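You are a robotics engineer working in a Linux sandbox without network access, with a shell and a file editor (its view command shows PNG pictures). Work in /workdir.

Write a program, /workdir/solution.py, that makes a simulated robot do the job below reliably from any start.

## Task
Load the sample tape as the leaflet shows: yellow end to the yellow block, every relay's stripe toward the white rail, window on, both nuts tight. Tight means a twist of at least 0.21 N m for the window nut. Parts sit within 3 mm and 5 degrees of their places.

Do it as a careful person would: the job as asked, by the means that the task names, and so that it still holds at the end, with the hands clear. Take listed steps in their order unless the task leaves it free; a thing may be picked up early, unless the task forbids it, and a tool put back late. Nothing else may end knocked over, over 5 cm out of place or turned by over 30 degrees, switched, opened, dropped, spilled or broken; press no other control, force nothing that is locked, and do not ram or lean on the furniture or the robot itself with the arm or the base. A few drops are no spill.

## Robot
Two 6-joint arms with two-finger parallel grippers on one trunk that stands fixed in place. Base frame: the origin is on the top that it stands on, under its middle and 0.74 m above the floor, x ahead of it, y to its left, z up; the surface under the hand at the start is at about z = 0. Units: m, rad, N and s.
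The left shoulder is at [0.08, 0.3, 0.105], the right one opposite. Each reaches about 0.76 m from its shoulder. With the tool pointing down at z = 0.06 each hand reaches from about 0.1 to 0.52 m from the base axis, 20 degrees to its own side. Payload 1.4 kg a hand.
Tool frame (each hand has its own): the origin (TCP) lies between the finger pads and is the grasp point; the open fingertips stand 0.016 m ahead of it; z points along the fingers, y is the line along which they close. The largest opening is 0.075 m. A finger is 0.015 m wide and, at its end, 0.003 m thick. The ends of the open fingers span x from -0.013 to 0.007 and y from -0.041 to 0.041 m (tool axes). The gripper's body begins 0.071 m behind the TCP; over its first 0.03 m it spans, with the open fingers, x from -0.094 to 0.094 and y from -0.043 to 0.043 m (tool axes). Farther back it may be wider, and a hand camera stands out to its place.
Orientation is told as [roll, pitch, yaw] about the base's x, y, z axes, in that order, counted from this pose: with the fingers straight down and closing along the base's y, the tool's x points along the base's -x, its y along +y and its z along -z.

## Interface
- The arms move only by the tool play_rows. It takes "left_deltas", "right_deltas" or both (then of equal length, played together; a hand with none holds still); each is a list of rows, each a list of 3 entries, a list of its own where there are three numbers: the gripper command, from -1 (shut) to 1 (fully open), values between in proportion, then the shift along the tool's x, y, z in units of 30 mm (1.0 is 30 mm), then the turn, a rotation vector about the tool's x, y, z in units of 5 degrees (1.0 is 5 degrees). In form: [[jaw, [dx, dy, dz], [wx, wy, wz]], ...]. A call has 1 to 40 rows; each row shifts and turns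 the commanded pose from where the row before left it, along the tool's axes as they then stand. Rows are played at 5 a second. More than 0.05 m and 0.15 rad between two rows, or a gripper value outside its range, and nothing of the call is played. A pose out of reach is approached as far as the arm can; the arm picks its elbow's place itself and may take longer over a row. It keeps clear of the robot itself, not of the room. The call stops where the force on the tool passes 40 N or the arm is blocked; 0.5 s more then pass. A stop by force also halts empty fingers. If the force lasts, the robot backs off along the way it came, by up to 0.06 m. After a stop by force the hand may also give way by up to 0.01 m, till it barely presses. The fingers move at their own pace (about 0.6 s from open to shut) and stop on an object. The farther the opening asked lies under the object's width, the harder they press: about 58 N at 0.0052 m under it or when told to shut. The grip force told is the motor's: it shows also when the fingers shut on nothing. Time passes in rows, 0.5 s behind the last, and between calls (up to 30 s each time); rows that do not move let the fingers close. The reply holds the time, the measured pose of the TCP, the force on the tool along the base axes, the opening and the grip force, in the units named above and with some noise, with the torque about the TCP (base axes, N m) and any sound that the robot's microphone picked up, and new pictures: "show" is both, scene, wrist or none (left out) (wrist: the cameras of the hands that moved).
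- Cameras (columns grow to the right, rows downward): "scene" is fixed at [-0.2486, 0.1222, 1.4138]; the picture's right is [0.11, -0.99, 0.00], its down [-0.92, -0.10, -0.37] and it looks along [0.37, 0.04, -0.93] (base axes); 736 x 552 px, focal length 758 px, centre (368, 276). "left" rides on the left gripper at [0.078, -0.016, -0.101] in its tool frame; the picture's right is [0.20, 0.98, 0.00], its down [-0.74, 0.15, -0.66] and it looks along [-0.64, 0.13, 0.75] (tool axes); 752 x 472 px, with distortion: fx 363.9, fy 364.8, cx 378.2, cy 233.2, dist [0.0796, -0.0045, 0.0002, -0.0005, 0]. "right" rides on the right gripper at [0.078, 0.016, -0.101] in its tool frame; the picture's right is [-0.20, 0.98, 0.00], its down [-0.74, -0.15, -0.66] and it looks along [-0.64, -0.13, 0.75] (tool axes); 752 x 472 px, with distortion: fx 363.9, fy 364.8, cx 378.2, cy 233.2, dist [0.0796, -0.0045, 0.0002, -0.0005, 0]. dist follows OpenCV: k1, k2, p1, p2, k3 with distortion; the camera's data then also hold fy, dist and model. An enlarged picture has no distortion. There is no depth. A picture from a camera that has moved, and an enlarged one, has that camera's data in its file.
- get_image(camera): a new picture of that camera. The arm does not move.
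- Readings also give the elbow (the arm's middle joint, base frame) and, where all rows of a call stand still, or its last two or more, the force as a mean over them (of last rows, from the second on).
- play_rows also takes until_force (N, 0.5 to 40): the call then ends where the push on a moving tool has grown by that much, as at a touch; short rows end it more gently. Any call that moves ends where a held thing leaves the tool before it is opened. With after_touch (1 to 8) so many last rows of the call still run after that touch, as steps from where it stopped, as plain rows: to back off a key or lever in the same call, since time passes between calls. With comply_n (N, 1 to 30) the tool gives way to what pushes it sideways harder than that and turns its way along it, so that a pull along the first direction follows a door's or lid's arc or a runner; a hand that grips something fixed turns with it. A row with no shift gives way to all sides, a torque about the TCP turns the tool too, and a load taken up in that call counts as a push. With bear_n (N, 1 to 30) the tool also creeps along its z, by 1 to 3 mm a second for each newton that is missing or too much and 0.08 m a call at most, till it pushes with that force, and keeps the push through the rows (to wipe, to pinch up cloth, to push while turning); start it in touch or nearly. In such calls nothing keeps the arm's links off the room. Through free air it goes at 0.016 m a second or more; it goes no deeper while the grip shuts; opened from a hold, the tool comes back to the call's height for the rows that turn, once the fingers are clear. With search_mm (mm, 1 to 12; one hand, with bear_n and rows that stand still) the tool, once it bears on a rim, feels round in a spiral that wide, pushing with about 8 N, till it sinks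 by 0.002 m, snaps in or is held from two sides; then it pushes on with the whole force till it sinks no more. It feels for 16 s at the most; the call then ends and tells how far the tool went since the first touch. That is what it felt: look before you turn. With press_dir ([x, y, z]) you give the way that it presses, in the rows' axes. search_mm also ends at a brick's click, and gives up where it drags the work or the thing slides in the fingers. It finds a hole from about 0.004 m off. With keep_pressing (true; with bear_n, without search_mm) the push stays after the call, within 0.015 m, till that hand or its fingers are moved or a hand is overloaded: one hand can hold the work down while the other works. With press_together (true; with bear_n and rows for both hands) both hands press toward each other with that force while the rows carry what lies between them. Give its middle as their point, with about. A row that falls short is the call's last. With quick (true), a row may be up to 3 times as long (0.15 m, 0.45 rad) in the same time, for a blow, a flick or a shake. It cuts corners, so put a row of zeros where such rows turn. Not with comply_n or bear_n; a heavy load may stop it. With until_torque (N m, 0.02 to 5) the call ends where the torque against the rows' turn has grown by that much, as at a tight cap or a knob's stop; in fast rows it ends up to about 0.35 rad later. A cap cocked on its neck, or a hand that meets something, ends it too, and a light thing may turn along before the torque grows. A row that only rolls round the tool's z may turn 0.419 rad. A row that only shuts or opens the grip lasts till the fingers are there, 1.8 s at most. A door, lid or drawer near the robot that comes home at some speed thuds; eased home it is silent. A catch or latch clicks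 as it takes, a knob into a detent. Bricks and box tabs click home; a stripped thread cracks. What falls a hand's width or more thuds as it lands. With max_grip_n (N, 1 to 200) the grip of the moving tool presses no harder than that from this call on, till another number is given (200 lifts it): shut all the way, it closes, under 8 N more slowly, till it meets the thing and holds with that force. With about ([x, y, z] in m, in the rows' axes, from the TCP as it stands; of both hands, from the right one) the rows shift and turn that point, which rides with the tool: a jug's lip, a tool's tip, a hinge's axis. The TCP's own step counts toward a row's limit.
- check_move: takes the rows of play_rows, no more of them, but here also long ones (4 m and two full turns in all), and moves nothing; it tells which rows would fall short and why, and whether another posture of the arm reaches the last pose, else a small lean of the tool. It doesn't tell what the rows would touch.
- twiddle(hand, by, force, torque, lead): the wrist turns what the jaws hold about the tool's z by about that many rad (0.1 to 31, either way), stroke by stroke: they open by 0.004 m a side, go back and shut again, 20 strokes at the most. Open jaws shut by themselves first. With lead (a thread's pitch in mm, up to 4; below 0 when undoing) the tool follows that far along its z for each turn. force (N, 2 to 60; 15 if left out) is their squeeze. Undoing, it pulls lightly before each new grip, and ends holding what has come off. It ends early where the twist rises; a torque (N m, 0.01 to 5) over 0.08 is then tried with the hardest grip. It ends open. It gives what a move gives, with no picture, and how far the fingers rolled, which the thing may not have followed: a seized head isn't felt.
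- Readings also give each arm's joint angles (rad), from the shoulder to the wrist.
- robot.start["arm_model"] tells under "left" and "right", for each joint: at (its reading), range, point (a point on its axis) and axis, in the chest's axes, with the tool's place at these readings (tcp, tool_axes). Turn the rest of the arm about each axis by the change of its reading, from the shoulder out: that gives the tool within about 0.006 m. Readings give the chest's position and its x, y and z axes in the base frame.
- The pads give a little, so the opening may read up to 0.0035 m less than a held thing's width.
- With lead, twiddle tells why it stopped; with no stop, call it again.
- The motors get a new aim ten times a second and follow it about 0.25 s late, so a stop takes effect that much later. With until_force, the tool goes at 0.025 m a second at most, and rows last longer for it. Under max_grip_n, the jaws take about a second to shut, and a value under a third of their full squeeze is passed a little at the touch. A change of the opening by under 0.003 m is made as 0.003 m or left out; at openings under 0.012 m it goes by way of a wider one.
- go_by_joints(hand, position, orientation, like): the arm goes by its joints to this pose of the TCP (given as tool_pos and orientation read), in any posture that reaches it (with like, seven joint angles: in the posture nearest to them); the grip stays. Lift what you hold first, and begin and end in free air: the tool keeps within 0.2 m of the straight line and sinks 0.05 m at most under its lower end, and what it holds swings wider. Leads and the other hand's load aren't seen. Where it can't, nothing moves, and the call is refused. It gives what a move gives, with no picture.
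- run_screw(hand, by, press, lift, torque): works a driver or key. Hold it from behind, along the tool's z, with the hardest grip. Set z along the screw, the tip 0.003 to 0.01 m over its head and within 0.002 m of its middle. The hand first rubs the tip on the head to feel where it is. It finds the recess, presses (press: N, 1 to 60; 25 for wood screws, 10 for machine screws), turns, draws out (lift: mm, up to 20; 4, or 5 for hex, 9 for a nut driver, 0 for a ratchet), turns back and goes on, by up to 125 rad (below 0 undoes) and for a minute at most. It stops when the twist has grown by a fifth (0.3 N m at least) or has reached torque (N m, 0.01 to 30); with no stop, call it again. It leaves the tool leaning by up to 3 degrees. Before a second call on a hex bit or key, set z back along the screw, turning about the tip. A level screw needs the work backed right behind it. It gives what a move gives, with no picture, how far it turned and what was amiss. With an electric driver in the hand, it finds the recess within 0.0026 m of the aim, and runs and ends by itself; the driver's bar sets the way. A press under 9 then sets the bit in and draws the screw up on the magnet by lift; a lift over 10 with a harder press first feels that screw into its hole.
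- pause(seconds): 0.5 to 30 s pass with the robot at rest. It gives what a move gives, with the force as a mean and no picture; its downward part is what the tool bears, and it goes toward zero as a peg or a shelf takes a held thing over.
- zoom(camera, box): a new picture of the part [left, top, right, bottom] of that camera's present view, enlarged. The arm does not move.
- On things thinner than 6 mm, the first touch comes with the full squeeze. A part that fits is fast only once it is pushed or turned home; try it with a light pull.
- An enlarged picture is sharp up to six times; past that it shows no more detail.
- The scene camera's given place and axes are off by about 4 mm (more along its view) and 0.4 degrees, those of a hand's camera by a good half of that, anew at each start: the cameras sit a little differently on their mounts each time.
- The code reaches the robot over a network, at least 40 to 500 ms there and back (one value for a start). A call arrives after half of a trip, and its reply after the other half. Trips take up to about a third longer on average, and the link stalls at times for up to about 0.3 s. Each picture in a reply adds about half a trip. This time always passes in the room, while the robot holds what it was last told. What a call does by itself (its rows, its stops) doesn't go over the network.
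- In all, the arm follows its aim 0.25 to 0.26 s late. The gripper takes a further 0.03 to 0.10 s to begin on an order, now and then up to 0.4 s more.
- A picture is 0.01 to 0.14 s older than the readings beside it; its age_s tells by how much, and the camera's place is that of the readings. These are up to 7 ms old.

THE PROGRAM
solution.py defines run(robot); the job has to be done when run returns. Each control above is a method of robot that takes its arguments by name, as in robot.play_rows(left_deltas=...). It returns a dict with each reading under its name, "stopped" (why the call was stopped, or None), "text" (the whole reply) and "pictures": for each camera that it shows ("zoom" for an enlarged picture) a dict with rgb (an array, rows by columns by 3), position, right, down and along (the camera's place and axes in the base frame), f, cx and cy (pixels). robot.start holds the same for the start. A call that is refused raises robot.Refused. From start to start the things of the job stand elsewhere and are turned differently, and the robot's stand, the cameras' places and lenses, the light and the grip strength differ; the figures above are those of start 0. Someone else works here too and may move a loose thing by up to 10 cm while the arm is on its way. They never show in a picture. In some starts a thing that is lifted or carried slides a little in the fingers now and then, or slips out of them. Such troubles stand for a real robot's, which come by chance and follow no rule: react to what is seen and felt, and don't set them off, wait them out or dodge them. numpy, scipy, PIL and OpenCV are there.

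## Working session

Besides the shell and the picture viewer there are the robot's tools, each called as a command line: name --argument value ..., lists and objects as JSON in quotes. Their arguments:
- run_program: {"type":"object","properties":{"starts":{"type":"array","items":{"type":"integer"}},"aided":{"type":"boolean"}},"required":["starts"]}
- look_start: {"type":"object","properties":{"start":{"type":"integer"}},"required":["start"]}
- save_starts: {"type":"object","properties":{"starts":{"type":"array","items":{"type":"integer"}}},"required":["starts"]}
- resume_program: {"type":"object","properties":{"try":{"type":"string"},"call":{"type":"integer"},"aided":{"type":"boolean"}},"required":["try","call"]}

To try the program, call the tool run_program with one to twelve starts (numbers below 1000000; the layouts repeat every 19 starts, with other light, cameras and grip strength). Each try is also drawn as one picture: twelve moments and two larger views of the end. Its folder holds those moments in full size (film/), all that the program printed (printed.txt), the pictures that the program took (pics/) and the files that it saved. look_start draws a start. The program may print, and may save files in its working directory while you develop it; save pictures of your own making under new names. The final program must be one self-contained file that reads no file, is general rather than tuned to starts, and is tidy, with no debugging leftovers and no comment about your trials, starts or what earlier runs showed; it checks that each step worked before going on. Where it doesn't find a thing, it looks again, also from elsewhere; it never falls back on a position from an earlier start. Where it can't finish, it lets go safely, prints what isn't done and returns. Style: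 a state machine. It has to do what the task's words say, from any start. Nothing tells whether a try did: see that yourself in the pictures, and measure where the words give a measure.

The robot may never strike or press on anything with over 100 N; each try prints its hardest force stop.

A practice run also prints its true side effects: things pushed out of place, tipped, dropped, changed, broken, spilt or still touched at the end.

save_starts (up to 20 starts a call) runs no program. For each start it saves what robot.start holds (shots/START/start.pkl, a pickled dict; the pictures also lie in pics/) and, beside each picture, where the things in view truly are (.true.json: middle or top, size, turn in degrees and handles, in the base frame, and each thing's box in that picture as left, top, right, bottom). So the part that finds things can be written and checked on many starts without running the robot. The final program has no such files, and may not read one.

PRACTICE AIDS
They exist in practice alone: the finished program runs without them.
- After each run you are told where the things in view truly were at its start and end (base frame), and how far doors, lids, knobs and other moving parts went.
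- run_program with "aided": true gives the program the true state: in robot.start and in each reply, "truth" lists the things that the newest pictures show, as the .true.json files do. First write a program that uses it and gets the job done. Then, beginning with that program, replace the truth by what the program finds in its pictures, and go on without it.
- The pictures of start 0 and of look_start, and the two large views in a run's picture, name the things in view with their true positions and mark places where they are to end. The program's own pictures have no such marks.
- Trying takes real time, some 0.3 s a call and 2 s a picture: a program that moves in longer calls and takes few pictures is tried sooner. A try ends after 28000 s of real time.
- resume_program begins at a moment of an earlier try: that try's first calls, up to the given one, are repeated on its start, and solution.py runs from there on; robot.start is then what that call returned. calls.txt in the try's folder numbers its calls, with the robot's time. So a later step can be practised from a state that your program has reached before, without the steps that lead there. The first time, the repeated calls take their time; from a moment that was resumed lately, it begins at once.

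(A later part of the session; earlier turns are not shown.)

```bash
cd /workdir; cat src/kin.py src/vis.py
```

```text
from contextlib import suppress
from functools import lru_cache

import cv2
import numpy as np
from numpy.lib.stride_tricks import sliding_window_view
from scipy.optimize import least_squares
from scipy.spatial.transform import Rotation

# ---------------------------------------------------------------- geometry
# Poses are 4 x 4 matrices. The helpers also take stacks of vectors and of poses.

EX, EY, EZ = np.eye(3)
MM, DEG = 0.001, np.pi / 180
TOOL_DOWN = np.diag([-1.0, 1.0, -1.0])


def length(v):
    return np.linalg.norm(v, axis=-1)


def unit(v):
    return np.asarray(v, float) / np.maximum(length(v), 1e-12)[..., None]


def dot(a, b):
    return (a * b).sum(-1)


def wrap(angle):
    return (angle + np.pi) % (2 * np.pi) - np.pi


def around(angle):
    return np.stack([np.cos(angle), np.sin(angle), 0.0 * angle], -1)


def angle_about(axis, a, b):
    return np.arctan2(dot(axis, np.cross(a, b)), dot(a, b) - dot(a, axis) * dot(b, axis))


def frame(R=np.eye(3), p=(0, 0, 0)):
    p = np.asarray(p, float)
    T = np.zeros(np.broadcast_shapes(R.shape[:-2], p.shape[:-1]) + (4, 4))
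    T[..., :3, :3], T[..., :3, 3], T[..., 3, 3] = R, p, 1
    return T


def shift(p):
    return frame(p=p)


def spin(axis, angle, point=(0, 0, 0)):
    """A turn about an axis through a point."""
    vector = np.asarray(angle, float)[..., None] * axis
    R = Rotation.from_rotvec(vector.reshape(-1, 3)).as_matrix().reshape(vector.shape + (3,))
    return frame(R, point - rotate(R, point))


def rotate(T, vectors):
    R, vectors = T[..., :3, :3], np.asarray(vectors, float)
    return vectors @ R.T if R.ndim == 2 else np.einsum("...ij,...j->...i", R, vectors)


def carry(T, points):
    return rotate(T, points) + T[..., :3, 3]


def inverse(T):
    R = np.swapaxes(T[..., :3, :3], -1, -2)
    return frame(R, -rotate(R, T[..., :3, 3]))


def twist(T):
    return np.r_[T[:3, 3], Rotation.from_matrix(T[:3, :3]).as_rotvec()]


def untwist(step):
    return frame(cv2.Rodrigues(np.array(step[3:], float))[0], step[:3])


def between(A, B, share):
    return A @ untwist(share * twist(inverse(A) @ B))


def apart(A, B):
    """Distance and angle between two poses."""
    step = twist(inverse(A) @ B)
    return length(step[:3]), length(step[3:])


def offset(A, B):
    """The shift and the turn about the vertical from one pose to another."""
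    return np.r_[B[:3, 3] - A[:3, 3], twist(B @ inverse(A))[5]]


def lean(T):
    """The angle between a pose's z axis and the vertical."""
    return np.arccos(np.clip(T[..., 2, 2], -1, 1))


def heading(T):
    return np.arctan2(T[..., 1, 0], T[..., 0, 0])


class Kinematics:
    """One arm: a vertical joint, three parallel ones, and two that meet in the wrist."""
    USED = [0, 1, 3, 4, 5, 6]

    def __init__(self, model, chest):
        self.q0 = np.array(model["at"])[self.USED]
        self.low, self.high = np.array(model["range"])[self.USED].T
        self.points = np.array(model["point"])[self.USED] + chest
        self.axes = unit(np.array(model["axis"])[self.USED])
        self.tool0 = frame(Rotation.from_matrix(np.array(model["tool_axes"]).T).as_matrix(), model["tcp"] + chest)
        p, a = self.points, self.axes
        along = np.linalg.lstsq(np.column_stack([a[4], -a[5]]), p[5] - p[4], rcond=None)[0]
        self.wrist0 = p[4] + along[0] * a[4]
        self.base = p[0] * [1, 1, 0]

    def links(self, q):
        links = [np.eye(4)]
        for k in range(6):
            links.append(links[-1] @ spin(self.axes[k], q[..., k] - self.q0[k], self.points[k]))
        return links[1:]

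    def tool(self, q):
        return self.links(q)[-1] @ self.tool0

    def joints(self, T):
        """Joint angles for a tool pose, without regard to their ranges. Too far away, the elbow is straight."""
        p, a, n = self.points, self.axes, self.axes[1]
        moved = T @ inverse(self.tool0)
        d1 = angle_about(a[0], self.wrist0 - p[0], carry(moved, self.wrist0) - p[0])
        d1 = wrap(self.q0[0] + d1) - self.q0[0]
        moved = spin(a[0], -d1, p[0]) @ moved
        roll = rotate(moved, a[5])
        pitch = angle_about(n, a[4], np.sign(a[4] @ np.cross(n, a[5])) * np.cross(n, roll))
        pitched = spin(n, pitch)
        reach = carry(moved, self.wrist0) - rotate(pitched, self.wrist0 - p[3]) - p[1]
        upper, fore = p[2] - p[1], p[3] - p[2]
        l1, l2, l3 = (length(np.cross(n, v)) for v in (upper, fore, reach))
        bend = angle_about(n, upper, fore)
        d3 = np.sign(bend) * np.arccos(np.clip((l3 * l3 - l1 * l1 - l2 * l2) / (2 * l1 * l2), -1, 1)) - bend
        d2 = angle_about(n, upper + rotate(spin(n, d3), fore), reach)
        d5 = angle_about(a[4], a[5], rotate(inverse(pitched), roll))
        d6 = angle_about(a[5], a[4], rotate(inverse(pitched @ spin(a[4], d5)) @ moved, a[4]))
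        return self.q0 + np.stack([d1, d2, d3, wrap(pitch - d2 - d3), d5, d6], -1)

    def margin(self, q):
        """How far the joint that is nearest to an end of its range is from it."""
        return np.minimum(q - self.low, self.high - q).min(-1)


# ---------------------------------------------------------------- pictures and the shapes in them

WARM, PALE, DARK, BLUE = range(4)


def ramp(value, low, high):
    return np.clip((value - low) / (high - low), 0, 1)


def camera_pose(data):
    axes = np.column_stack([data["right"], data["down"], data["along"]])
    return frame(Rotation.from_matrix(axes).as_matrix(), data["position"])


def sample(image, pixels):
    pixels = np.asarray(pixels, np.float32)
    flat = pixels.reshape(len(pixels), -1, 2)
    values = cv2.remap(image, flat[..., 0], flat[..., 1], cv2.INTER_LINEAR, borderMode=cv2.BORDER_REPLICATE)
    return values.reshape(pixels.shape[:-1] + image.shape[2:])


def directions(tone, spread=3):
    """For each of eight directions, how much of an edge lies across it at or next to each pixel."""
    gx, gy = cv2.Sobel(tone, -1, 1, 0) / 4, cv2.Sobel(tone, -1, 0, 1) / 4
    xx, xy, yy = (product @ np.ones(3, np.float32) for product in (gx * gx, gx * gy, gy * gy))
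    strength, angle = (xx + yy) / (xx + yy + 0.15 ** 2), 0.5 * np.arctan2(2 * xy, xx - yy)
    layers = (strength * ((np.cos(angle - k * np.pi / 8) ** 2) ** 2) ** 2 for k in range(8))
    return np.array([cv2.GaussianBlur(cv2.dilate(layer, np.ones((spread, spread))), (0, 0), 0.8) for layer in layers], np.float32)


def direction_index(across):
    return np.round(np.arctan2(across[..., 1], across[..., 0]) * 8 / np.pi).astype(int) % 8


class Picture:
    """A picture without distortion, with the place of its camera."""

    def __init__(self, data):
        self.rgb, self.pose = data["rgb"], camera_pose(data)
        self.f, self.centre = data["f"], np.array([data["cx"], data["cy"]]) - 0.5
        self.height, self.width = self.rgb.shape[:2]
        self.hidden = np.zeros((self.height, self.width), np.uint8)

    @property
    @lru_cache(6)
    def tone(self):
        return cv2.GaussianBlur(np.log(self.rgb.astype(np.float32) + 40), (0, 0), 0.7)

    @lru_cache(3)
    def layers(self, shrink):
        return directions(cv2.resize(self.tone, None, fx=1 / shrink, fy=1 / shrink, interpolation=cv2.INTER_AREA))

    @property
    @lru_cache(3)
    def colours(self):
        """How orange or yellow, how white, how black and how blue each pixel is. Glare pales orange; shade greys white."""
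        r, g, b = cv2.split(cv2.GaussianBlur(self.rgb.astype(np.float32), (0, 0), 0.7))
        least, most = np.minimum(np.minimum(r, g), b), np.maximum(np.maximum(r, g), b)
        return cv2.merge([ramp((r - b) / (r + 15) + 0.1 * ramp(r, 170, 220), 0.27, 0.42) * ramp((r + 5) / (g + 5), 0.88, 0.98),
                          (0.4 * ramp(least, 25, 45) + 0.6 * ramp(least, 90, 210)) * ramp(least / (most + 1), 0.7, 0.82),
                          ramp(most, 90, 40), ramp((b - r) / (b + 15), 0.25, 0.45) * ramp((b + 5) / (g + 5), 1.05, 1.25)])

    @property
    def eye(self):
        return self.pose[:3, 3]

    def scale(self, point):
        """Pixels to a millimetre at a point."""
        return MM * self.f / length(point - self.eye)

    def pixels(self, points):
        """Pixels of points that are given in the camera's axes."""
        return self.centre + self.f * points[..., :2] / np.maximum(points[..., 2:], 1e-3)

    def project(self, points):
        return self.pixels(carry(inverse(self.pose), points))

    def rays(self, pixels):
        xy = (np.asarray(pixels, float) - self.centre) / self.f
        return rotate(self.pose, np.concatenate([xy, np.ones_like(xy[..., :1])], -1))

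    def at_height(self, pixels, z):
        rays = self.rays(pixels)
        return self.eye + rays * (z - self.eye[2]) / np.minimum(rays[..., 2:], -1e-3)

    def shows(self, pixels, border=3):
        u, v = np.moveaxis(np.round(pixels).astype(int), -1, 0)
        inside = (u >= border) & (v >= border) & (u < self.width - border) & (v < self.height - border)
        return inside & (self.hidden[np.clip(v, 0, self.height - 1), np.clip(u, 0, self.width - 1)] == 0)

    def sees(self, points, others=()):
        """Which of the points are in view and not behind one of the other things."""
        seen = self.shows(self.project(points)) & (dot(points - self.eye, self.pose[:3, 2]) > 0.02)
        for other in others:
            seen &= ~other.hides(points, self.eye)
        return seen

    def hiding(self, points, others):
        """Those of the other things that hide one of the points."""
        return [other for other in others if other.hides(points, self.eye).any()]

    def swung(self, pose, step):
        """The pose turned about the camera so that it appears shifted by so many pixels."""
        pixel = self.project(pose[:3, 3])
        return spin(np.cross(unit(self.rays(pixel)), unit(self.rays(pixel + step))), 1.0, self.eye) @ pose


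class Shape:
    """A part's edges (points with the two faces that meet there), coloured spots and convex solids, drawn up in mm."""

    def __init__(self, spacing):
        self.spacing, self.rows, self.paints, self.solids = spacing, [], [], []

    def edge(self, a, b, n1, n2=None, weight=1.0, smooth=False):
        a, b = np.asarray(a, float), np.asarray(b, float)
        count = max(1, int(round(length(b - a) / self.spacing)))
        for s in (np.arange(count) + 0.5) / count:
            self.rows.append(np.r_[MM * (a + s * (b - a)), unit(b - a), n1, n1 if n2 is None else n2, smooth, weight])

    def outline(self, corners, normal, weight=1.0):
        for a, b in zip(corners, corners[1:] + corners[:1]):
            self.edge(a, b, normal, weight=weight)

    def patch(self, x0, x1, y0, y1, z, weight=1.0):
        self.outline([(x0, y0, z), (x1, y0, z), (x1, y1, z), (x0, y1, z)], EZ, weight)

    def paint(self, low, high, normal, colour, present=1, spacing=None):
        """A flat field, between two corners, that has a colour or lacks it."""
        size = np.subtract(high, low)
        counts = np.maximum(np.round(np.abs(size) / (spacing or 2 * self.spacing)), 1).astype(int)
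        area = np.prod(np.abs(size[size != 0])) / counts.prod()
        for cell in np.ndindex(*counts):
            self.paints.append(np.r_[MM * (low + size * (np.array(cell) + 0.5) / counts), normal, colour, present, area])

    def block(self, low, high):
        self.solids.append((np.vstack([np.eye(3), -np.eye(3)]), MM * np.r_[np.maximum(low, high), -np.minimum(low, high)]))

    def box(self, low, high, bevel=0.0, foot=0.3, weight=1.0, solid=True):
        low, high = np.minimum(low, high), np.maximum(low, high)
        ends = {-1: low + bevel, 1: high - bevel}
        if solid:
            self.block(low + bevel / 2, high - bevel / 2)
        for k in range(3):
            i, j = (k + 1) % 3, (k + 2) % 3
            for si, sj in ((-1, -1), (-1, 1), (1, -1), (1, 1)):
                a = np.zeros(3)
                a[i], a[j] = ends[si][i], ends[sj][j]
                b = a.copy()
                a[k], b[k] = ends[-1][k], ends[1][k]
                n1, n2 = si * np.eye(3)[i], sj * np.eye(3)[j]
                share = weight * (foot if (n1 + n2)[2] < 0 else 1.0)
                if share and bevel:
                    for n in (n1, n2):
                        self.edge(a + bevel * n, b + bevel * n, n, unit(n1 + n2), share)
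                elif share:
                    self.edge(a, b, n1, n2, share)

    def ring(self, x, y, z, radius, face1, face2, weight=1.0):
        """A circle between two faces, each given by the outward and the upward part of its normal."""
        count = max(12, int(round(2 * np.pi * radius / self.spacing)))
        for out in around(np.arange(count) * 2 * np.pi / count):
            normals = [unit(r * out + h * EZ) for r, h in (face1, face2)]
            self.rows.append(np.r_[MM * (np.array([x, y, z]) + radius * out), np.cross(EZ, out), normals[0], normals[1], 0, weight])

    def lathe(self, x, y, profile, weights):
        """A round body from its (radius, height) points, lowest first, with a weight for the circle at each."""
        faces = [(0, -1)] + [(z1 - z0, r0 - r1) for (r0, z0), (r1, z1) in zip(profile, profile[1:])] + [(0, 1)]
        for k, (radius, z) in enumerate(profile):
            if weights[k]:
                self.ring(x, y, z, radius, faces[k], faces[k + 1], weights[k])
        step, axis, sides = np.pi / 24, np.array([x, y, 0]), around(np.arange(12) * np.pi / 6)
        for (r0, z0), (r1, z1) in zip(profile, profile[1:]):
            if r0 == r1:
                for a in np.arange(48) * step:
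                    p = axis + r0 * around(a)
                    self.edge(p + z0 * EZ, p + z1 * EZ, around(a - step / 2), around(a + step / 2), smooth=True)
                self.solids.append((np.vstack([sides, EZ, -EZ]), MM * np.r_[sides @ axis + 0.95 * r0, z1, -z0]))

    def add(self, other, offset):
        """Takes in another shape at an offset in metres."""
        self.rows += [np.r_[row[:3] + offset, row[3:]] for row in other.rows]
        self.solids += [(normals, offsets + normals @ offset) for normals, offsets in other.solids]
        return self.finish()

    def finish(self):
        rows, paints = np.array(self.rows), np.array(self.paints).reshape(-1, 9)
        self.points, self.tangents, self.n1, self.n2 = (rows[:, i:i + 3] for i in (0, 3, 6, 9))
        self.smooth, self.weight = rows[:, 12] > 0, rows[:, 13]
        self.spots, self.spot_normals = paints[:, :3], paints[:, 3:6]
        self.colour, self.present, self.area = paints[:, 6].astype(int), paints[:, 7], paints[:, 8]
        self.low, self.high = self.points.min(0), self.points.max(0)
        return self

    def gap(self, points):
        """About how far each point is from the solids; below zero inside one."""
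        return np.min([(points @ normals.T - offsets).max(-1) for normals, offsets in self.solids], 0)

    def covers(self, points, eye):
        """Which of the points lie behind one of the solids, seen from the eye."""
        sight, distance, middle = unit(eye - points), length(eye - points), (self.low + self.high) / 2
        covered = length(np.cross(middle - eye, sight)) < 0.6 * length(self.high - self.low)
        points, sight, distance, behind = points[covered], sight[covered], distance[covered], False
        for normals, offsets in self.solids:
            rate, room = normals @ sight.T, offsets[:, None] - 1e-4 - normals @ points.T
            t = room / np.where(np.abs(rate) < 1e-9, 1e-9, rate)
            behind |= np.maximum(np.where(rate < 0, t, 0).max(0), 0) < np.where(rate >= 0, t, distance).min(0)
        covered[covered] = behind
        return covered

    def visible(self, eye):
        """Indices of the edge points that can be seen from the eye."""
        d1, d2 = dot(self.n1, eye - self.points), dot(self.n2, eye - self.points)
        index = np.flatnonzero((d1 * d2 < 0) | ((d1 > 0) & ~self.smooth))
        return index[~self.covers(self.points[index], eye)]

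    def colouring(self, picture, pose, others=()):
        """The area in square mm that each coloured spot shows, and the colours that the picture has there."""
        eye, spots = carry(inverse(pose), picture.eye), carry(pose, self.spots)
        areas = self.area * np.maximum(dot(self.spot_normals, unit(eye - self.spots)), 0) * picture.sees(spots, others)
        return areas, sample(picture.colours, picture.project(spots))


class Edges:
    """The edge points of a shape as one picture should show them."""

    def __init__(self, picture, shape, pose, others=()):
        self.picture, self.seen = picture, inverse(picture.pose) @ pose
        index = shape.visible(inverse(self.seen)[:3, 3])
        self.index = index[picture.sees(carry(pose, shape.points[index]), others)]
        self.points, self.weight = shape.points[self.index], shape.weight[self.index]
        self.local = carry(self.seen, self.points)
        self.pixels = picture.pixels(self.local)
        self.along = unit(picture.pixels(carry(self.seen, self.points + 1e-4 * shape.tangents[self.index])) - self.pixels)
        self.across = self.along[:, ::-1] * [-1, 1]

    def match(self, reach):
        """For each point, the offset to the likeliest edge within reach pixels and the trust in it."""
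        line = self.pixels[:, None] + np.arange(-reach - 2, reach + 3)[None, :, None] * self.across[:, None]
        tone = sum(sample(self.picture.tone, line + s * self.along[:, None]) for s in (-1.5, 0, 1.5)) / 3
        strength = length(tone[:, 2:] - tone[:, :-2])
        left, mid, right = strength[:, :-2], strength[:, 1:-1], strength[:, 2:]
        steps = np.arange(-reach, reach + 1)
        trust = np.where((mid >= left) & (mid > right), mid ** 2 / (mid ** 2 + 0.1 ** 2), 0)
        best = np.argmax(trust * mid ** 0.4 * np.exp(-0.5 * (steps / (0.6 * reach)) ** 2), 1)
        left, mid, right, trust = (a[np.arange(len(best)), best] for a in (left, mid, right, trust))
        return steps[best] + np.clip(0.5 * (right - left) / np.maximum(2 * mid - left - right, 1e-6), -0.5, 0.5), trust

    def slopes(self):
        """Pixels across each edge for a shift and a turn of the shape in its own axes."""
        (x, y, z), (nx, ny) = self.local.T, self.across.T
        push = (self.picture.f / z)[:, None] * np.column_stack([nx, ny, -(nx * x + ny * y) / z]) @ self.seen[:3, :3]
        return np.hstack([push, np.cross(self.points, push)])

    def slide(self, reach, shrink):
        """The shift, within reach pixels, that lays the points best on the picture's edges, and how well they lie."""
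        if len(self.index) < 10:
            return np.zeros(2), 0.0
        n = int(reach / shrink) + 1
        layers = np.pad(self.picture.layers(shrink), ((0, 0), (n, n + 1), (n, n + 1)), constant_values=0.15)
        total = np.zeros((2 * n + 1, 2 * n + 1), np.float32)
        for k, (u, v), weight in zip(direction_index(self.across), ((self.pixels + 0.5) / shrink).astype(int), self.weight):
            total += weight * layers[k, v:v + 2 * n + 1, u:u + 2 * n + 1]
        v, u = np.unravel_index(np.argmax(total), total.shape)
        return shrink * np.array([u - n, v - n], float), total[v, u] / self.weight.sum()


class Fit:
    """The pose near a guess in which a shape's edges lie best on the edges in the pictures; its score goes from 0 to 1."""

    def __init__(self, pictures, shape, guess, reaches, slack=(0.02,) * 3 + (0.3,) * 3, axes=np.eye(3), others=()):
        scaled = np.kron(np.eye(2), axes) / np.array(slack)[:, None]
        pose, prior = guess, scaled.T @ scaled
        self.pose, self.score, self.bonus, self.count, self.information = guess, 0.0, 0.0, 0, prior
        for reach in reaches:
            views = [edges for edges in (Edges(picture, shape, pose, others) for picture in pictures) if len(edges.index) > 3]
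            if not views:
                return
            offset, trust = map(np.concatenate, zip(*(edges.match(reach) for edges in views)))
            slopes, weight = np.vstack([edges.slopes() for edges in views]), np.concatenate([edges.weight for edges in views])
            drift, step, width = twist(inverse(guess) @ pose), np.zeros(6), 0.35 * reach
            for _ in range(4):
                w = weight * trust / (1 + ((offset - slopes @ step) / width) ** 2) ** 2 / (4 * width ** 2 + 2)
                information = slopes.T @ (slopes * w[:, None]) + prior
                step = np.linalg.solve(information, slopes.T @ (w * offset) - prior @ drift)
            pose = pose @ untwist(step)
        self.pose, self.count, self.information = pose, len(offset), information
        self.score = float(weight @ (trust * np.exp(-0.5 * ((offset - slopes @ step) / (0.6 * reaches[-1])) ** 2)) / weight.sum())
```

```bash
cd /workdir; cat src/parts.py src/hand.py src/rec.py
```

```text
# ---------------------------------------------------------------- the parts

STUD_X, STUD_TOP, BLOCK_TOP, PLATE_TOP = 0.122, 0.0585, 0.0375, 0.016
STRIP_HEIGHT, POCKET_PITCH = 0.021, 0.024


def jig_shape(spacing=3):
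    """x from the yellow to the black block, y toward the white rail, z = 0 at the table."""
    s = Shape(spacing)
    s.box((-138, -45, 2), (138, 45, 16), 1.5)
    for end in (-1, 1):
        s.box((end * 106.5, -28, 14), (end * 138, 28, 37.5), 1.0, foot=0)
        s.box((end * 26, 15.15, 14), (end * 106.5, 43.15, 35.8), 0.8, foot=0)
        s.box((end * 26, -15.15, 14), (end * 106.5, -27.15, 35.8), 0.8, foot=0)
        s.lathe(end * 122, 0, [(4, 37.5), (4, 56.9), (3, 58.5)], (0.3, 0.5, 1))
        s.paint((end * 30, 18, 35.8), (end * 103, 40, 35.8), EZ, PALE, spacing=12)
        s.paint((end * 109, -25, 37.5), (end * 135, 25, 37.5), EZ, WARM, end < 0, 7)
    s.patch(-136.5, -100.4, -41.5, -32.5, 16)
    return s.finish()


def strip_shape(spacing=2):
    """x from the yellow end on, z = 0 under the pockets."""
    s = Shape(spacing)
    s.patch(-106, 106, -22, 22, 21)
    for x in (np.arange(8) - 3.5) * 24:
        s.patch(x - 9.3, x + 9.3, -13.3, 13.3, 21)
        s.box((x - 9.85, -13.8, 0), (x + 9.85, 13.8, 20), foot=1, weight=0.3, solid=False)
        if x < 84:
            s.block((x + 9.3, -13.8, 0), (x + 14.7, 13.8, 21))
    s.edge((-94.2, -18, 21), (-94.2, 18, 21), EZ)
    for side in (-1, 1):
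        s.block((-106, side * 13.3, 20.5), (106, side * 22, 21))
        s.block((-93.8, side * 13.3, 0), (93.8, side * 13.8, 21))
        s.block((side * 93.3, -13.3, 20.5), (side * 106, 13.3, 21))
        s.block((side * 93.3, -13.3, 0), (side * 93.8, 13.3, 21))
        s.edge((-106, side * 18, 21), (-94.2, side * 18, 21), EZ)
        s.paint((side * 96, -16, 21), (side * 104, 16, 21), EZ, WARM, side < 0)
    return s.finish()


def window_shape(spacing=3):
    s = Shape(spacing)
    for side in (-1, 1):
        s.box((-136, side * 26, 0), (136, side * 23, 5.1), 0.5, foot=1)
        s.box((side * 136, -23, 0), (side * 133, 23, 5.1), 0.5, foot=1, weight=2)
        s.ring(side * 122, 0, 5, 4.9, (0, 1), (0, 1), 0.5)
        s.paint((-134, side * 24, 5.1), (134, side * 25, 5.1), EZ, BLUE, spacing=12)
    s.lathe(0, 0, [(8, 5), (8, 9), (11, 11), (11, 23), (9, 25)], (1, 0, 2, 2, 2))
    return s.finish()


def relay_shape(spacing=1):
    """The origin in its middle, the stripe toward +y."""
    s, x, y, z = Shape(spacing), 7.5, 6.5, 3.4
    s.box((-x, -12, -8.2), (x, 12, 9), 0.8, foot=1)
    s.edge((-7, y, 9), (7, y, 9), EZ, weight=2)
    s.edge((-7, 12, z), (7, 12, z), EY, weight=2)
    for side in (-1, 1):
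        s.edge((side * x, y, z), (side * x, y, 8.2), side * EX, weight=2)
        s.edge((side * x, y, z), (side * x, 11.2, z), side * EX, weight=2)
        s.paint((side * x, -12, -8), (side * x, 12, z), side * EX, WARM, spacing=3.5)
        s.paint((side * x, -12, z), (side * x, y, 9), side * EX, WARM, spacing=3)
        s.paint((side * x, y, z), (side * x, 12, 9), side * EX, PALE, spacing=2.7)
    s.paint((-x, -12, 9), (x, y, 9), EZ, WARM, spacing=3)
    s.paint((-x, -12, -8), (x, -12, 9), -EY, WARM, spacing=3.3)
    s.paint((-x, 12, -8), (x, 12, z), EY, WARM, spacing=3.3)
    s.paint((-x, y, 9), (x, 12, 9), EZ, PALE, spacing=2.7)
    s.paint((-x, 12, z), (x, 12, 9), EY, PALE, spacing=2.7)
    s.paint((-x, -12, -8.5), (x, 12, -8.5), -EZ, DARK, spacing=4)
    return s.finish()


def blot_shape():
    """How a relay looks from afar, whichever way it lies."""
    s = Shape(4)
    s.ring(0, 0, 5, 11, (0, 1), (0, 1), 0.05)
    s.paint((-6, -6, 5), (6, 6, 5), EZ, WARM, spacing=3)
    for x, y, _ in 23 * around(np.arange(12) * np.pi / 6):
        s.paint((x - 1, y - 1, 5), (x + 1, y + 1, 5), EZ, WARM, 0)
    return s.finish()


def nut_shape(spacing=0.8):
    """The origin in the middle of its axis, the hub toward -z."""
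    s = Shape(spacing)
    s.lathe(0, 0, [(9, -9), (9, -2.91), (14.55, -2.9), (14.55, 9)], (0.5, 0, 1, 1))
    s.ring(0, 0, 9, 4.24, (0, 1), (0, 1), 3)
    s.ring(0, 0, -9, 4.24, (0, -1), (0, -1), 3)
    s.paint((-10, -10, 9), (10, 10, 9), EZ, BLUE, 0, 5)
    return s.finish()


def leaflet_shape(spacing=6):
    """The origin in the middle of its foot; it leans back toward +y."""
    s = Shape(spacing)
    face = unit([0, -265, 134])
    s.outline([(-210, 0, 1), (210, 0, 1), (210, 134, 265), (-210, 134, 265)], face)
    s.paint((-210, 4, 1), (210, 16, 1), EZ, PALE)
    s.paint((-210, -16, 1), (210, -4, 1), EZ, PALE, 0)
    for side in (-1, 1):
        s.paint((side * 216, 0, 1), (side * 246, 12, 1), EZ, PALE, 0, 6)
    s.solids.append((np.array([EX, -EX, EY, EZ, face]), MM * np.array([210, 210, 193, 265, 0])))
    return s.finish()


def body_shape():
    """The trunk and the feet of the arms."""
    s = Shape(50)
    s.lathe(0, 0, [(53, 0), (53, 55)], (1, 1))
    s.lathe(0, 0, [(28, 0), (28, 900)], (1, 1))
    for side in (-1, 1):
        s.lathe(60, 300 * side, [(50, 0), (50, 80), (82, 81), (82, 380)], (1, 0, 0, 1))
    return s.finish()


PITCHES = wrap(np.arange(24) * 15 * DEG)
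TIP = MM * np.array([0.8, 0, 16])
FACES = np.array([np.eye(4), spin(EY, np.pi / 2), spin(EY, -np.pi / 2), spin(EX, np.pi / 2), spin(EX, -np.pi / 2), spin(EX, np.pi)])


class Kind:
    """A kind of thing: its shape, the height in it (mm) of the outlines that tell it from afar, and the fit score from
    which a sighting of it is believed."""

    def __init__(self, name, shape, top=0, belief=0.5, roughness=0.5, sign=None):
        self.name, self.shape, self.top, self.belief, self.roughness = name, shape, top * MM, belief, roughness
        self.sign, self.twins = sign or shape, FACES[:1]
        self.hull = shape.points[::max(1, len(shape.points) // 60)]
        self.size = length(shape.high - shape.low)
        self.small = self.size < 0.06

    def held(self, yaws, widths, tip, force, faces=1, twins=1):
        """Its grips, by yaw and pitch: their widths (mm), the height of the fingertips in it (mm) and the squeeze (N).
        It can be set down on so many faces, and looks the same in so many turns."""
        upright = np.cos(PITCHES) > 0.8
        heights = MM * np.where(upright, tip + 5.5 * np.abs(np.sin(PITCHES)), 0)
        turned = spin(EZ, DEG * np.array(yaws))[:, None] @ frame(TOOL_DOWN) @ spin(EY, PITCHES)
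        self.grips = shift(heights[:, None] * EZ) @ turned @ shift(-TIP)
        self.awkward = np.where(upright | self.small, 0.0, np.inf)
        self.widths, self.force = MM * np.resize(widths, len(yaws)), force
        self.faces, self.twins = FACES[:faces], spin(EZ, np.arange(twins) * 2 * np.pi / twins)
        return self

    def foot(self, pose):
        """The height of its lowest point in a pose."""
        return (pose[..., 2, :3] @ self.shape.points.T).min(-1) + pose[..., 2, 3]


BODY, LEAFLET, JIG = Kind("robot", body_shape()), Kind("leaflet", leaflet_shape(), 1, 0.3), Kind("jig", jig_shape(), 36.5, 0.4)
FILLED_JIG = Kind("jig", jig_shape().add(strip_shape(3), PLATE_TOP * EZ), 36.5, 0.4)
CLOSED_JIG = Kind("jig", jig_shape().add(strip_shape(6), PLATE_TOP * EZ).add(window_shape(), BLOCK_TOP * EZ), 36.5, 0.4)
STRIP = Kind("strip", strip_shape(), 21).held((0, 180), 44, 13, 200)
RELAY = Kind("relay", relay_shape(), 5, 0.56, sign=blot_shape()).held((0, 90, 180, 270), (24, 15), 1, 200, faces=5)
WINDOW = Kind("window", window_shape(), 5).held(range(0, 360, 30), 22, 11, 200, twins=2)
NUT = Kind("nut", nut_shape(), 9, 0.6, 1.1).held(range(0, 360, 30), 30, -1, 200, faces=2, twins=12)


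# ---------------------------------------------------------------- the hand

# Sections of a finger in the tool's axes, in mm: z, x of the sloping edge, thickness. Its straight edge faces the camera.
FINGER = np.array([(14.5, -4.8, 2.4), (8.5, -10.3, 3.6), (0.5, -17.4, 5.0), (-7.5, -22.8, 6.3), (-15.5, -28.7, 8.4),
                   (-25.5, -37, 12.8), (-37.5, -49, 17.8), (-47.5, -62, 22.0), (-58, -84, 25), (-68, -94, 25)])
FINGER_FRONT, FULL_OPENING = 6.3, 0.075
PAD = np.array([0.0, 0.0, 0.0105])


def finger_corners(opening):
    """Corners of the sections of both fingers: finger, section, corner, xyz."""
    return MM * np.array([[[(x, side * (opening / MM / 2 + y), z) for x in (back, FINGER_FRONT) for y in (0, thick)]
                           for z, back, thick in FINGER] for side in (-1, 1)])


def finger_shape(opening):
    """The outlines of the fingers that the hand's own camera sees."""
    s = Shape(1.5)
    for side, corners in zip((-1, 1), finger_corners(opening) / MM):
        for k in range(7):
            s.edge(corners[k, 3], corners[k + 1, 3], EX, side * EY)
        for k in range(4):
            s.edge(corners[k, 0], corners[k + 1, 0], -side * EY, unit(0.7 * EZ - EX))
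        s.edge(corners[0, 0] + EX, corners[0, 2] - EX, -side * EY, EZ, 2)
        s.edge(corners[0, 2] - EZ / 2, corners[0, 3] - EZ / 2, EX, EZ, 6)
    return s.finish()


def hide_fingers(picture, opening):
    corners = finger_corners(opening)
    pieces = [finger[k:k + 2] for finger in corners for k in range(len(FINGER) - 1)]
    pieces.append(MM * np.array([(x, y, z) for x in (-94, 12) for y in (-66, 66) for z in (-66, -90)]))
    for piece in pieces:
        pixels = picture.project(carry(picture.tool, piece.reshape(-1, 3)))
        hull = cv2.convexHull(np.clip(pixels, -9000, 9000).astype(np.int32))
        cv2.fillConvexPoly(picture.hidden, hull, 1)
        cv2.polylines(picture.hidden, [hull], True, 1, int(3 + picture.f / 90))


def hand_points(opening):
    """Points on the fingers, the hand, its camera and the wrist, and the room that each should keep."""
    corners = finger_corners(opening)
    corners[:, 0, :, 2] += 1.5 * MM
    fingers = np.concatenate([corners[:, :3].reshape(-1, 3), corners[:, 3:, 1::2].reshape(-1, 3),
                              corners[:, 1:6, 1::2].mean(2).reshape(-1, 3)])
    body = [(x, y, -85) for x in (-90, -40, 10) for y in (-45, 45)]
    body += [(x, y, z) for x in (65, 92) for y in (-28, 28) for z in (-90, -115)]
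    body += [(-44 + x, y, z) for x, y in ((-60, 0), (40, 0), (0, -45), (0, 45)) for z in (-140, -200)]
    points = np.vstack([fingers, MM * np.array(body)])
    return points, np.clip(-0.12 * points[:, 2], 0, 0.012)


# ---------------------------------------------------------------- recognising a part at close range

def tilts(angles, ways):
    """Rotations that lean the vertical by each of the angles in so many ways."""
    return np.concatenate([np.eye(4)[None]] + [spin(around(np.arange(ways) * 2 * np.pi / ways), np.full(ways, a * DEG)) for a in angles])


RELAY_TURNS = (tilts((17, 34), 8)[:, None, None] @ spin(EZ, np.arange(24) * 15 * DEG)[:, None] @ FACES).reshape(-1, 4, 4)


def votes(colours):
    """How much these colours speak for a relay's orange, for its white and for its black."""
    return colours[..., :3] @ np.float32([[2, -1, -1], [0, 1.6, 0], [0, 0, 0.6]]) - np.float32([1, 0.6, 0.3])


def relay_guesses(picture, place, others):
    """Poses of a relay near a place, first flat ones and then any, for which the colours of the picture speak most."""
    shape, cell, half, reach = RELAY.shape, 0.002, 9, 11
    sight = unit(picture.eye - place)
    right = unit(np.cross(sight, picture.pose[:3, 1]))
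    axes = np.array([right, np.cross(sight, right)])
    cells = cell * np.moveaxis(np.mgrid[-half - reach:half + reach + 1, -half - reach:half + reach + 1], 0, -1)
    pixels = picture.project(place + cells @ axes)
    field = votes(sample(picture.colours, pixels)) * picture.shows(pixels)[..., None]
    for other in others:
        known = carry(other.pose, other.shape.spots[(other.shape.colour == WARM) & (other.shape.present > 0)])
        known = length(pixels[..., None, :] - picture.project(known[picture.sees(known, others)])) < 4 * picture.scale(place)
        field[known.any(-1)] = np.minimum(field[known.any(-1)], 0)
    turns, size = RELAY_TURNS[:, :3, :3], 2 * half + 1
    u, v = np.round(axes @ turns @ shape.spots.T / cell).astype(int).transpose(1, 0, 2) + half
    slots = np.ravel_multi_index((np.arange(len(turns))[:, None], shape.colour, u, v), (len(turns), 3, size, size))
    areas = shape.area * np.maximum(sight @ turns @ shape.spot_normals.T, 0)
    templates = np.bincount(slots.ravel(), areas.ravel(), len(turns) * 3 * size * size).astype(np.float32).reshape(len(turns), -1)
    scores = templates @ sliding_window_view(field, (size, size), (0, 1)).reshape((2 * reach + 1) ** 2, -1).T
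    places = picture.at_height(pixels[half:-half, half:-half].reshape(-1, 2), place[2])
    guesses, merit = [], scores.max(1)
    for count in [24 * len(FACES)] * 5 + [len(turns)] * 6:
        k = np.argmax(merit[:count])
        guesses.append(frame(turns[k], places[np.argmax(scores[k])]))
        merit[(turns * turns[k]).sum((1, 2)) > 1 + 2 * np.cos(22 * DEG)] = -np.inf
    return guesses


def nut_guesses(picture, place, others):
    """Poses of a nut near a place whose outlines lie best on the picture's edges."""
    scale = picture.scale(place)
    poses = shift(place) @ np.concatenate([tilts((17, 34, 51, 90), 10), FACES[5:]])
    found = [Edges(picture, NUT.shape, pose).slide(22 * scale, max(2, int(round(scale)))) for pose in poses]
    order = np.argsort([-score for _, score in found])
    return [picture.swung(poses[k], found[k][0]) for k in {0, *order[:6]}]


def slid(picture, kind, pose, reach, others=()):
    """The pose moved across the picture, by up to reach mm, to where the outlines lie best."""
    scale = picture.scale(pose[:3, 3])
    return picture.swung(pose, Edges(picture, kind.shape, pose, others).slide(reach * scale, max(2, int(round(scale))))[0])


def refine(picture, kind, guess, reach, others=(), lit=True, **options):
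    """Fits a part from a guess that is within reach mm. Out of the hand's shadow, wrong colours lower a relay's score,
    and it gets a bonus for the area whose colours it explains."""
    scale = picture.scale(guess[:3, 3])
    last = max(2, kind.roughness * scale)
    reaches = np.round(np.geomspace(max(reach * scale, last + 1), last, 4 + int(reach))).astype(int)
    fit = Fit([picture], kind.shape, guess, reaches, others=others, **options)
    fit.score *= ramp(fit.count, 10, 40)
    if kind.small:
        fit.score *= ramp(kind.foot(fit.pose) / picture.eye[2], -0.11, -0.055)
    if kind is RELAY and lit:
        areas, colours = kind.shape.colouring(picture, fit.pose, others)
        support = areas @ votes(colours)[np.arange(len(areas)), kind.shape.colour]
        fit.score, fit.bonus = fit.score * ramp(support / (areas.sum() + 10), -0.1, 0.65) * ramp(support, 0, 260), support / 1000
    return fit


def best_of(fits):
    return max(fits, key=lambda fit: fit.score + fit.bonus)


def best_fit(picture, kind, guesses, reach, others=(), **options):
    """The best of the fits from several guesses. Near twin edges can hold a fit back, so it is also tried nearer and farther."""
    best = best_of(refine(picture, kind, guess, reach, others, **options) for guess in guesses)
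    nudges = [shift(share * (best.pose[:3, 3] - picture.eye)) @ best.pose for share in (-0.025, 0.025) if kind.small]
    return best_of([best] + [refine(picture, kind, guess, 1, others, **options) for guess in nudges])


def yellow_ends(picture, pose, others):
    """How yellow a strip is at the end that should be so, and at the other."""
    areas, colours = STRIP.shape.colouring(picture, pose, others)
    return [weights @ colours[:, WARM] / (weights.sum() + 8) for weights in (areas * (STRIP.shape.present == end) for end in (1, 0))]


def levelled(pose):
    """The pose turned to lie flat on its lowest face."""
    up = FACES[np.argmax(FACES[:, 2, :3] @ pose[2, :3]), 2, :3]
    axis = np.cross(up, pose[2, :3])
    return pose @ spin(unit(axis), np.arcsin(min(length(axis), 1)))


def recognise(picture, thing, others=(), anew=True):
    """Fits a thing that may be a little off. Taken anew, a small one may also be turned any way."""
    kind = thing.kind
    if not kind.small:
        guesses = [slid(picture, kind, thing.pose @ spin(EZ, a * DEG), 11, others) for a in (0, -3, 3)]
        fit = best_fit(picture, kind, guesses + [thing.pose], 6, others)
        fit = best_fit(picture, kind, fit.pose @ shift(np.outer((0, -POCKET_PITCH, POCKET_PITCH), EX)), 3, others)
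        if kind is STRIP and yellow_ends(picture, fit.pose, others)[1] > 0.4:
            fit = refine(picture, kind, fit.pose @ spin(EZ, np.pi), 2, others)
        return fit
    guesses = (relay_guesses if kind is RELAY else nut_guesses)(picture, thing.place, others) if anew else []
    guesses = [guess for guess in guesses if all(length(guess[:3, 3] - other.place) > 0.014 for other in others if other.kind is kind)]
    fit = best_fit(picture, kind, guesses + [thing.pose, slid(picture, kind, thing.pose, 11, others)], 3, others)
    flat = best_fit(picture, kind, [levelled(fit.pose)], 2, others, slack=[0.02] * 3 + [0.6 * DEG] * 3)
    if flat.score + flat.bonus > fit.score + fit.bonus - 0.04:
        fit = flat
    if kind is NUT:
        axis = fit.pose[:3, 2]
        fit.pose = fit.pose @ spin(EZ, angle_about(axis, fit.pose[:3, 0], EX if abs(axis[2]) > 0.99 else np.cross(EZ, axis)))
    return fit
```

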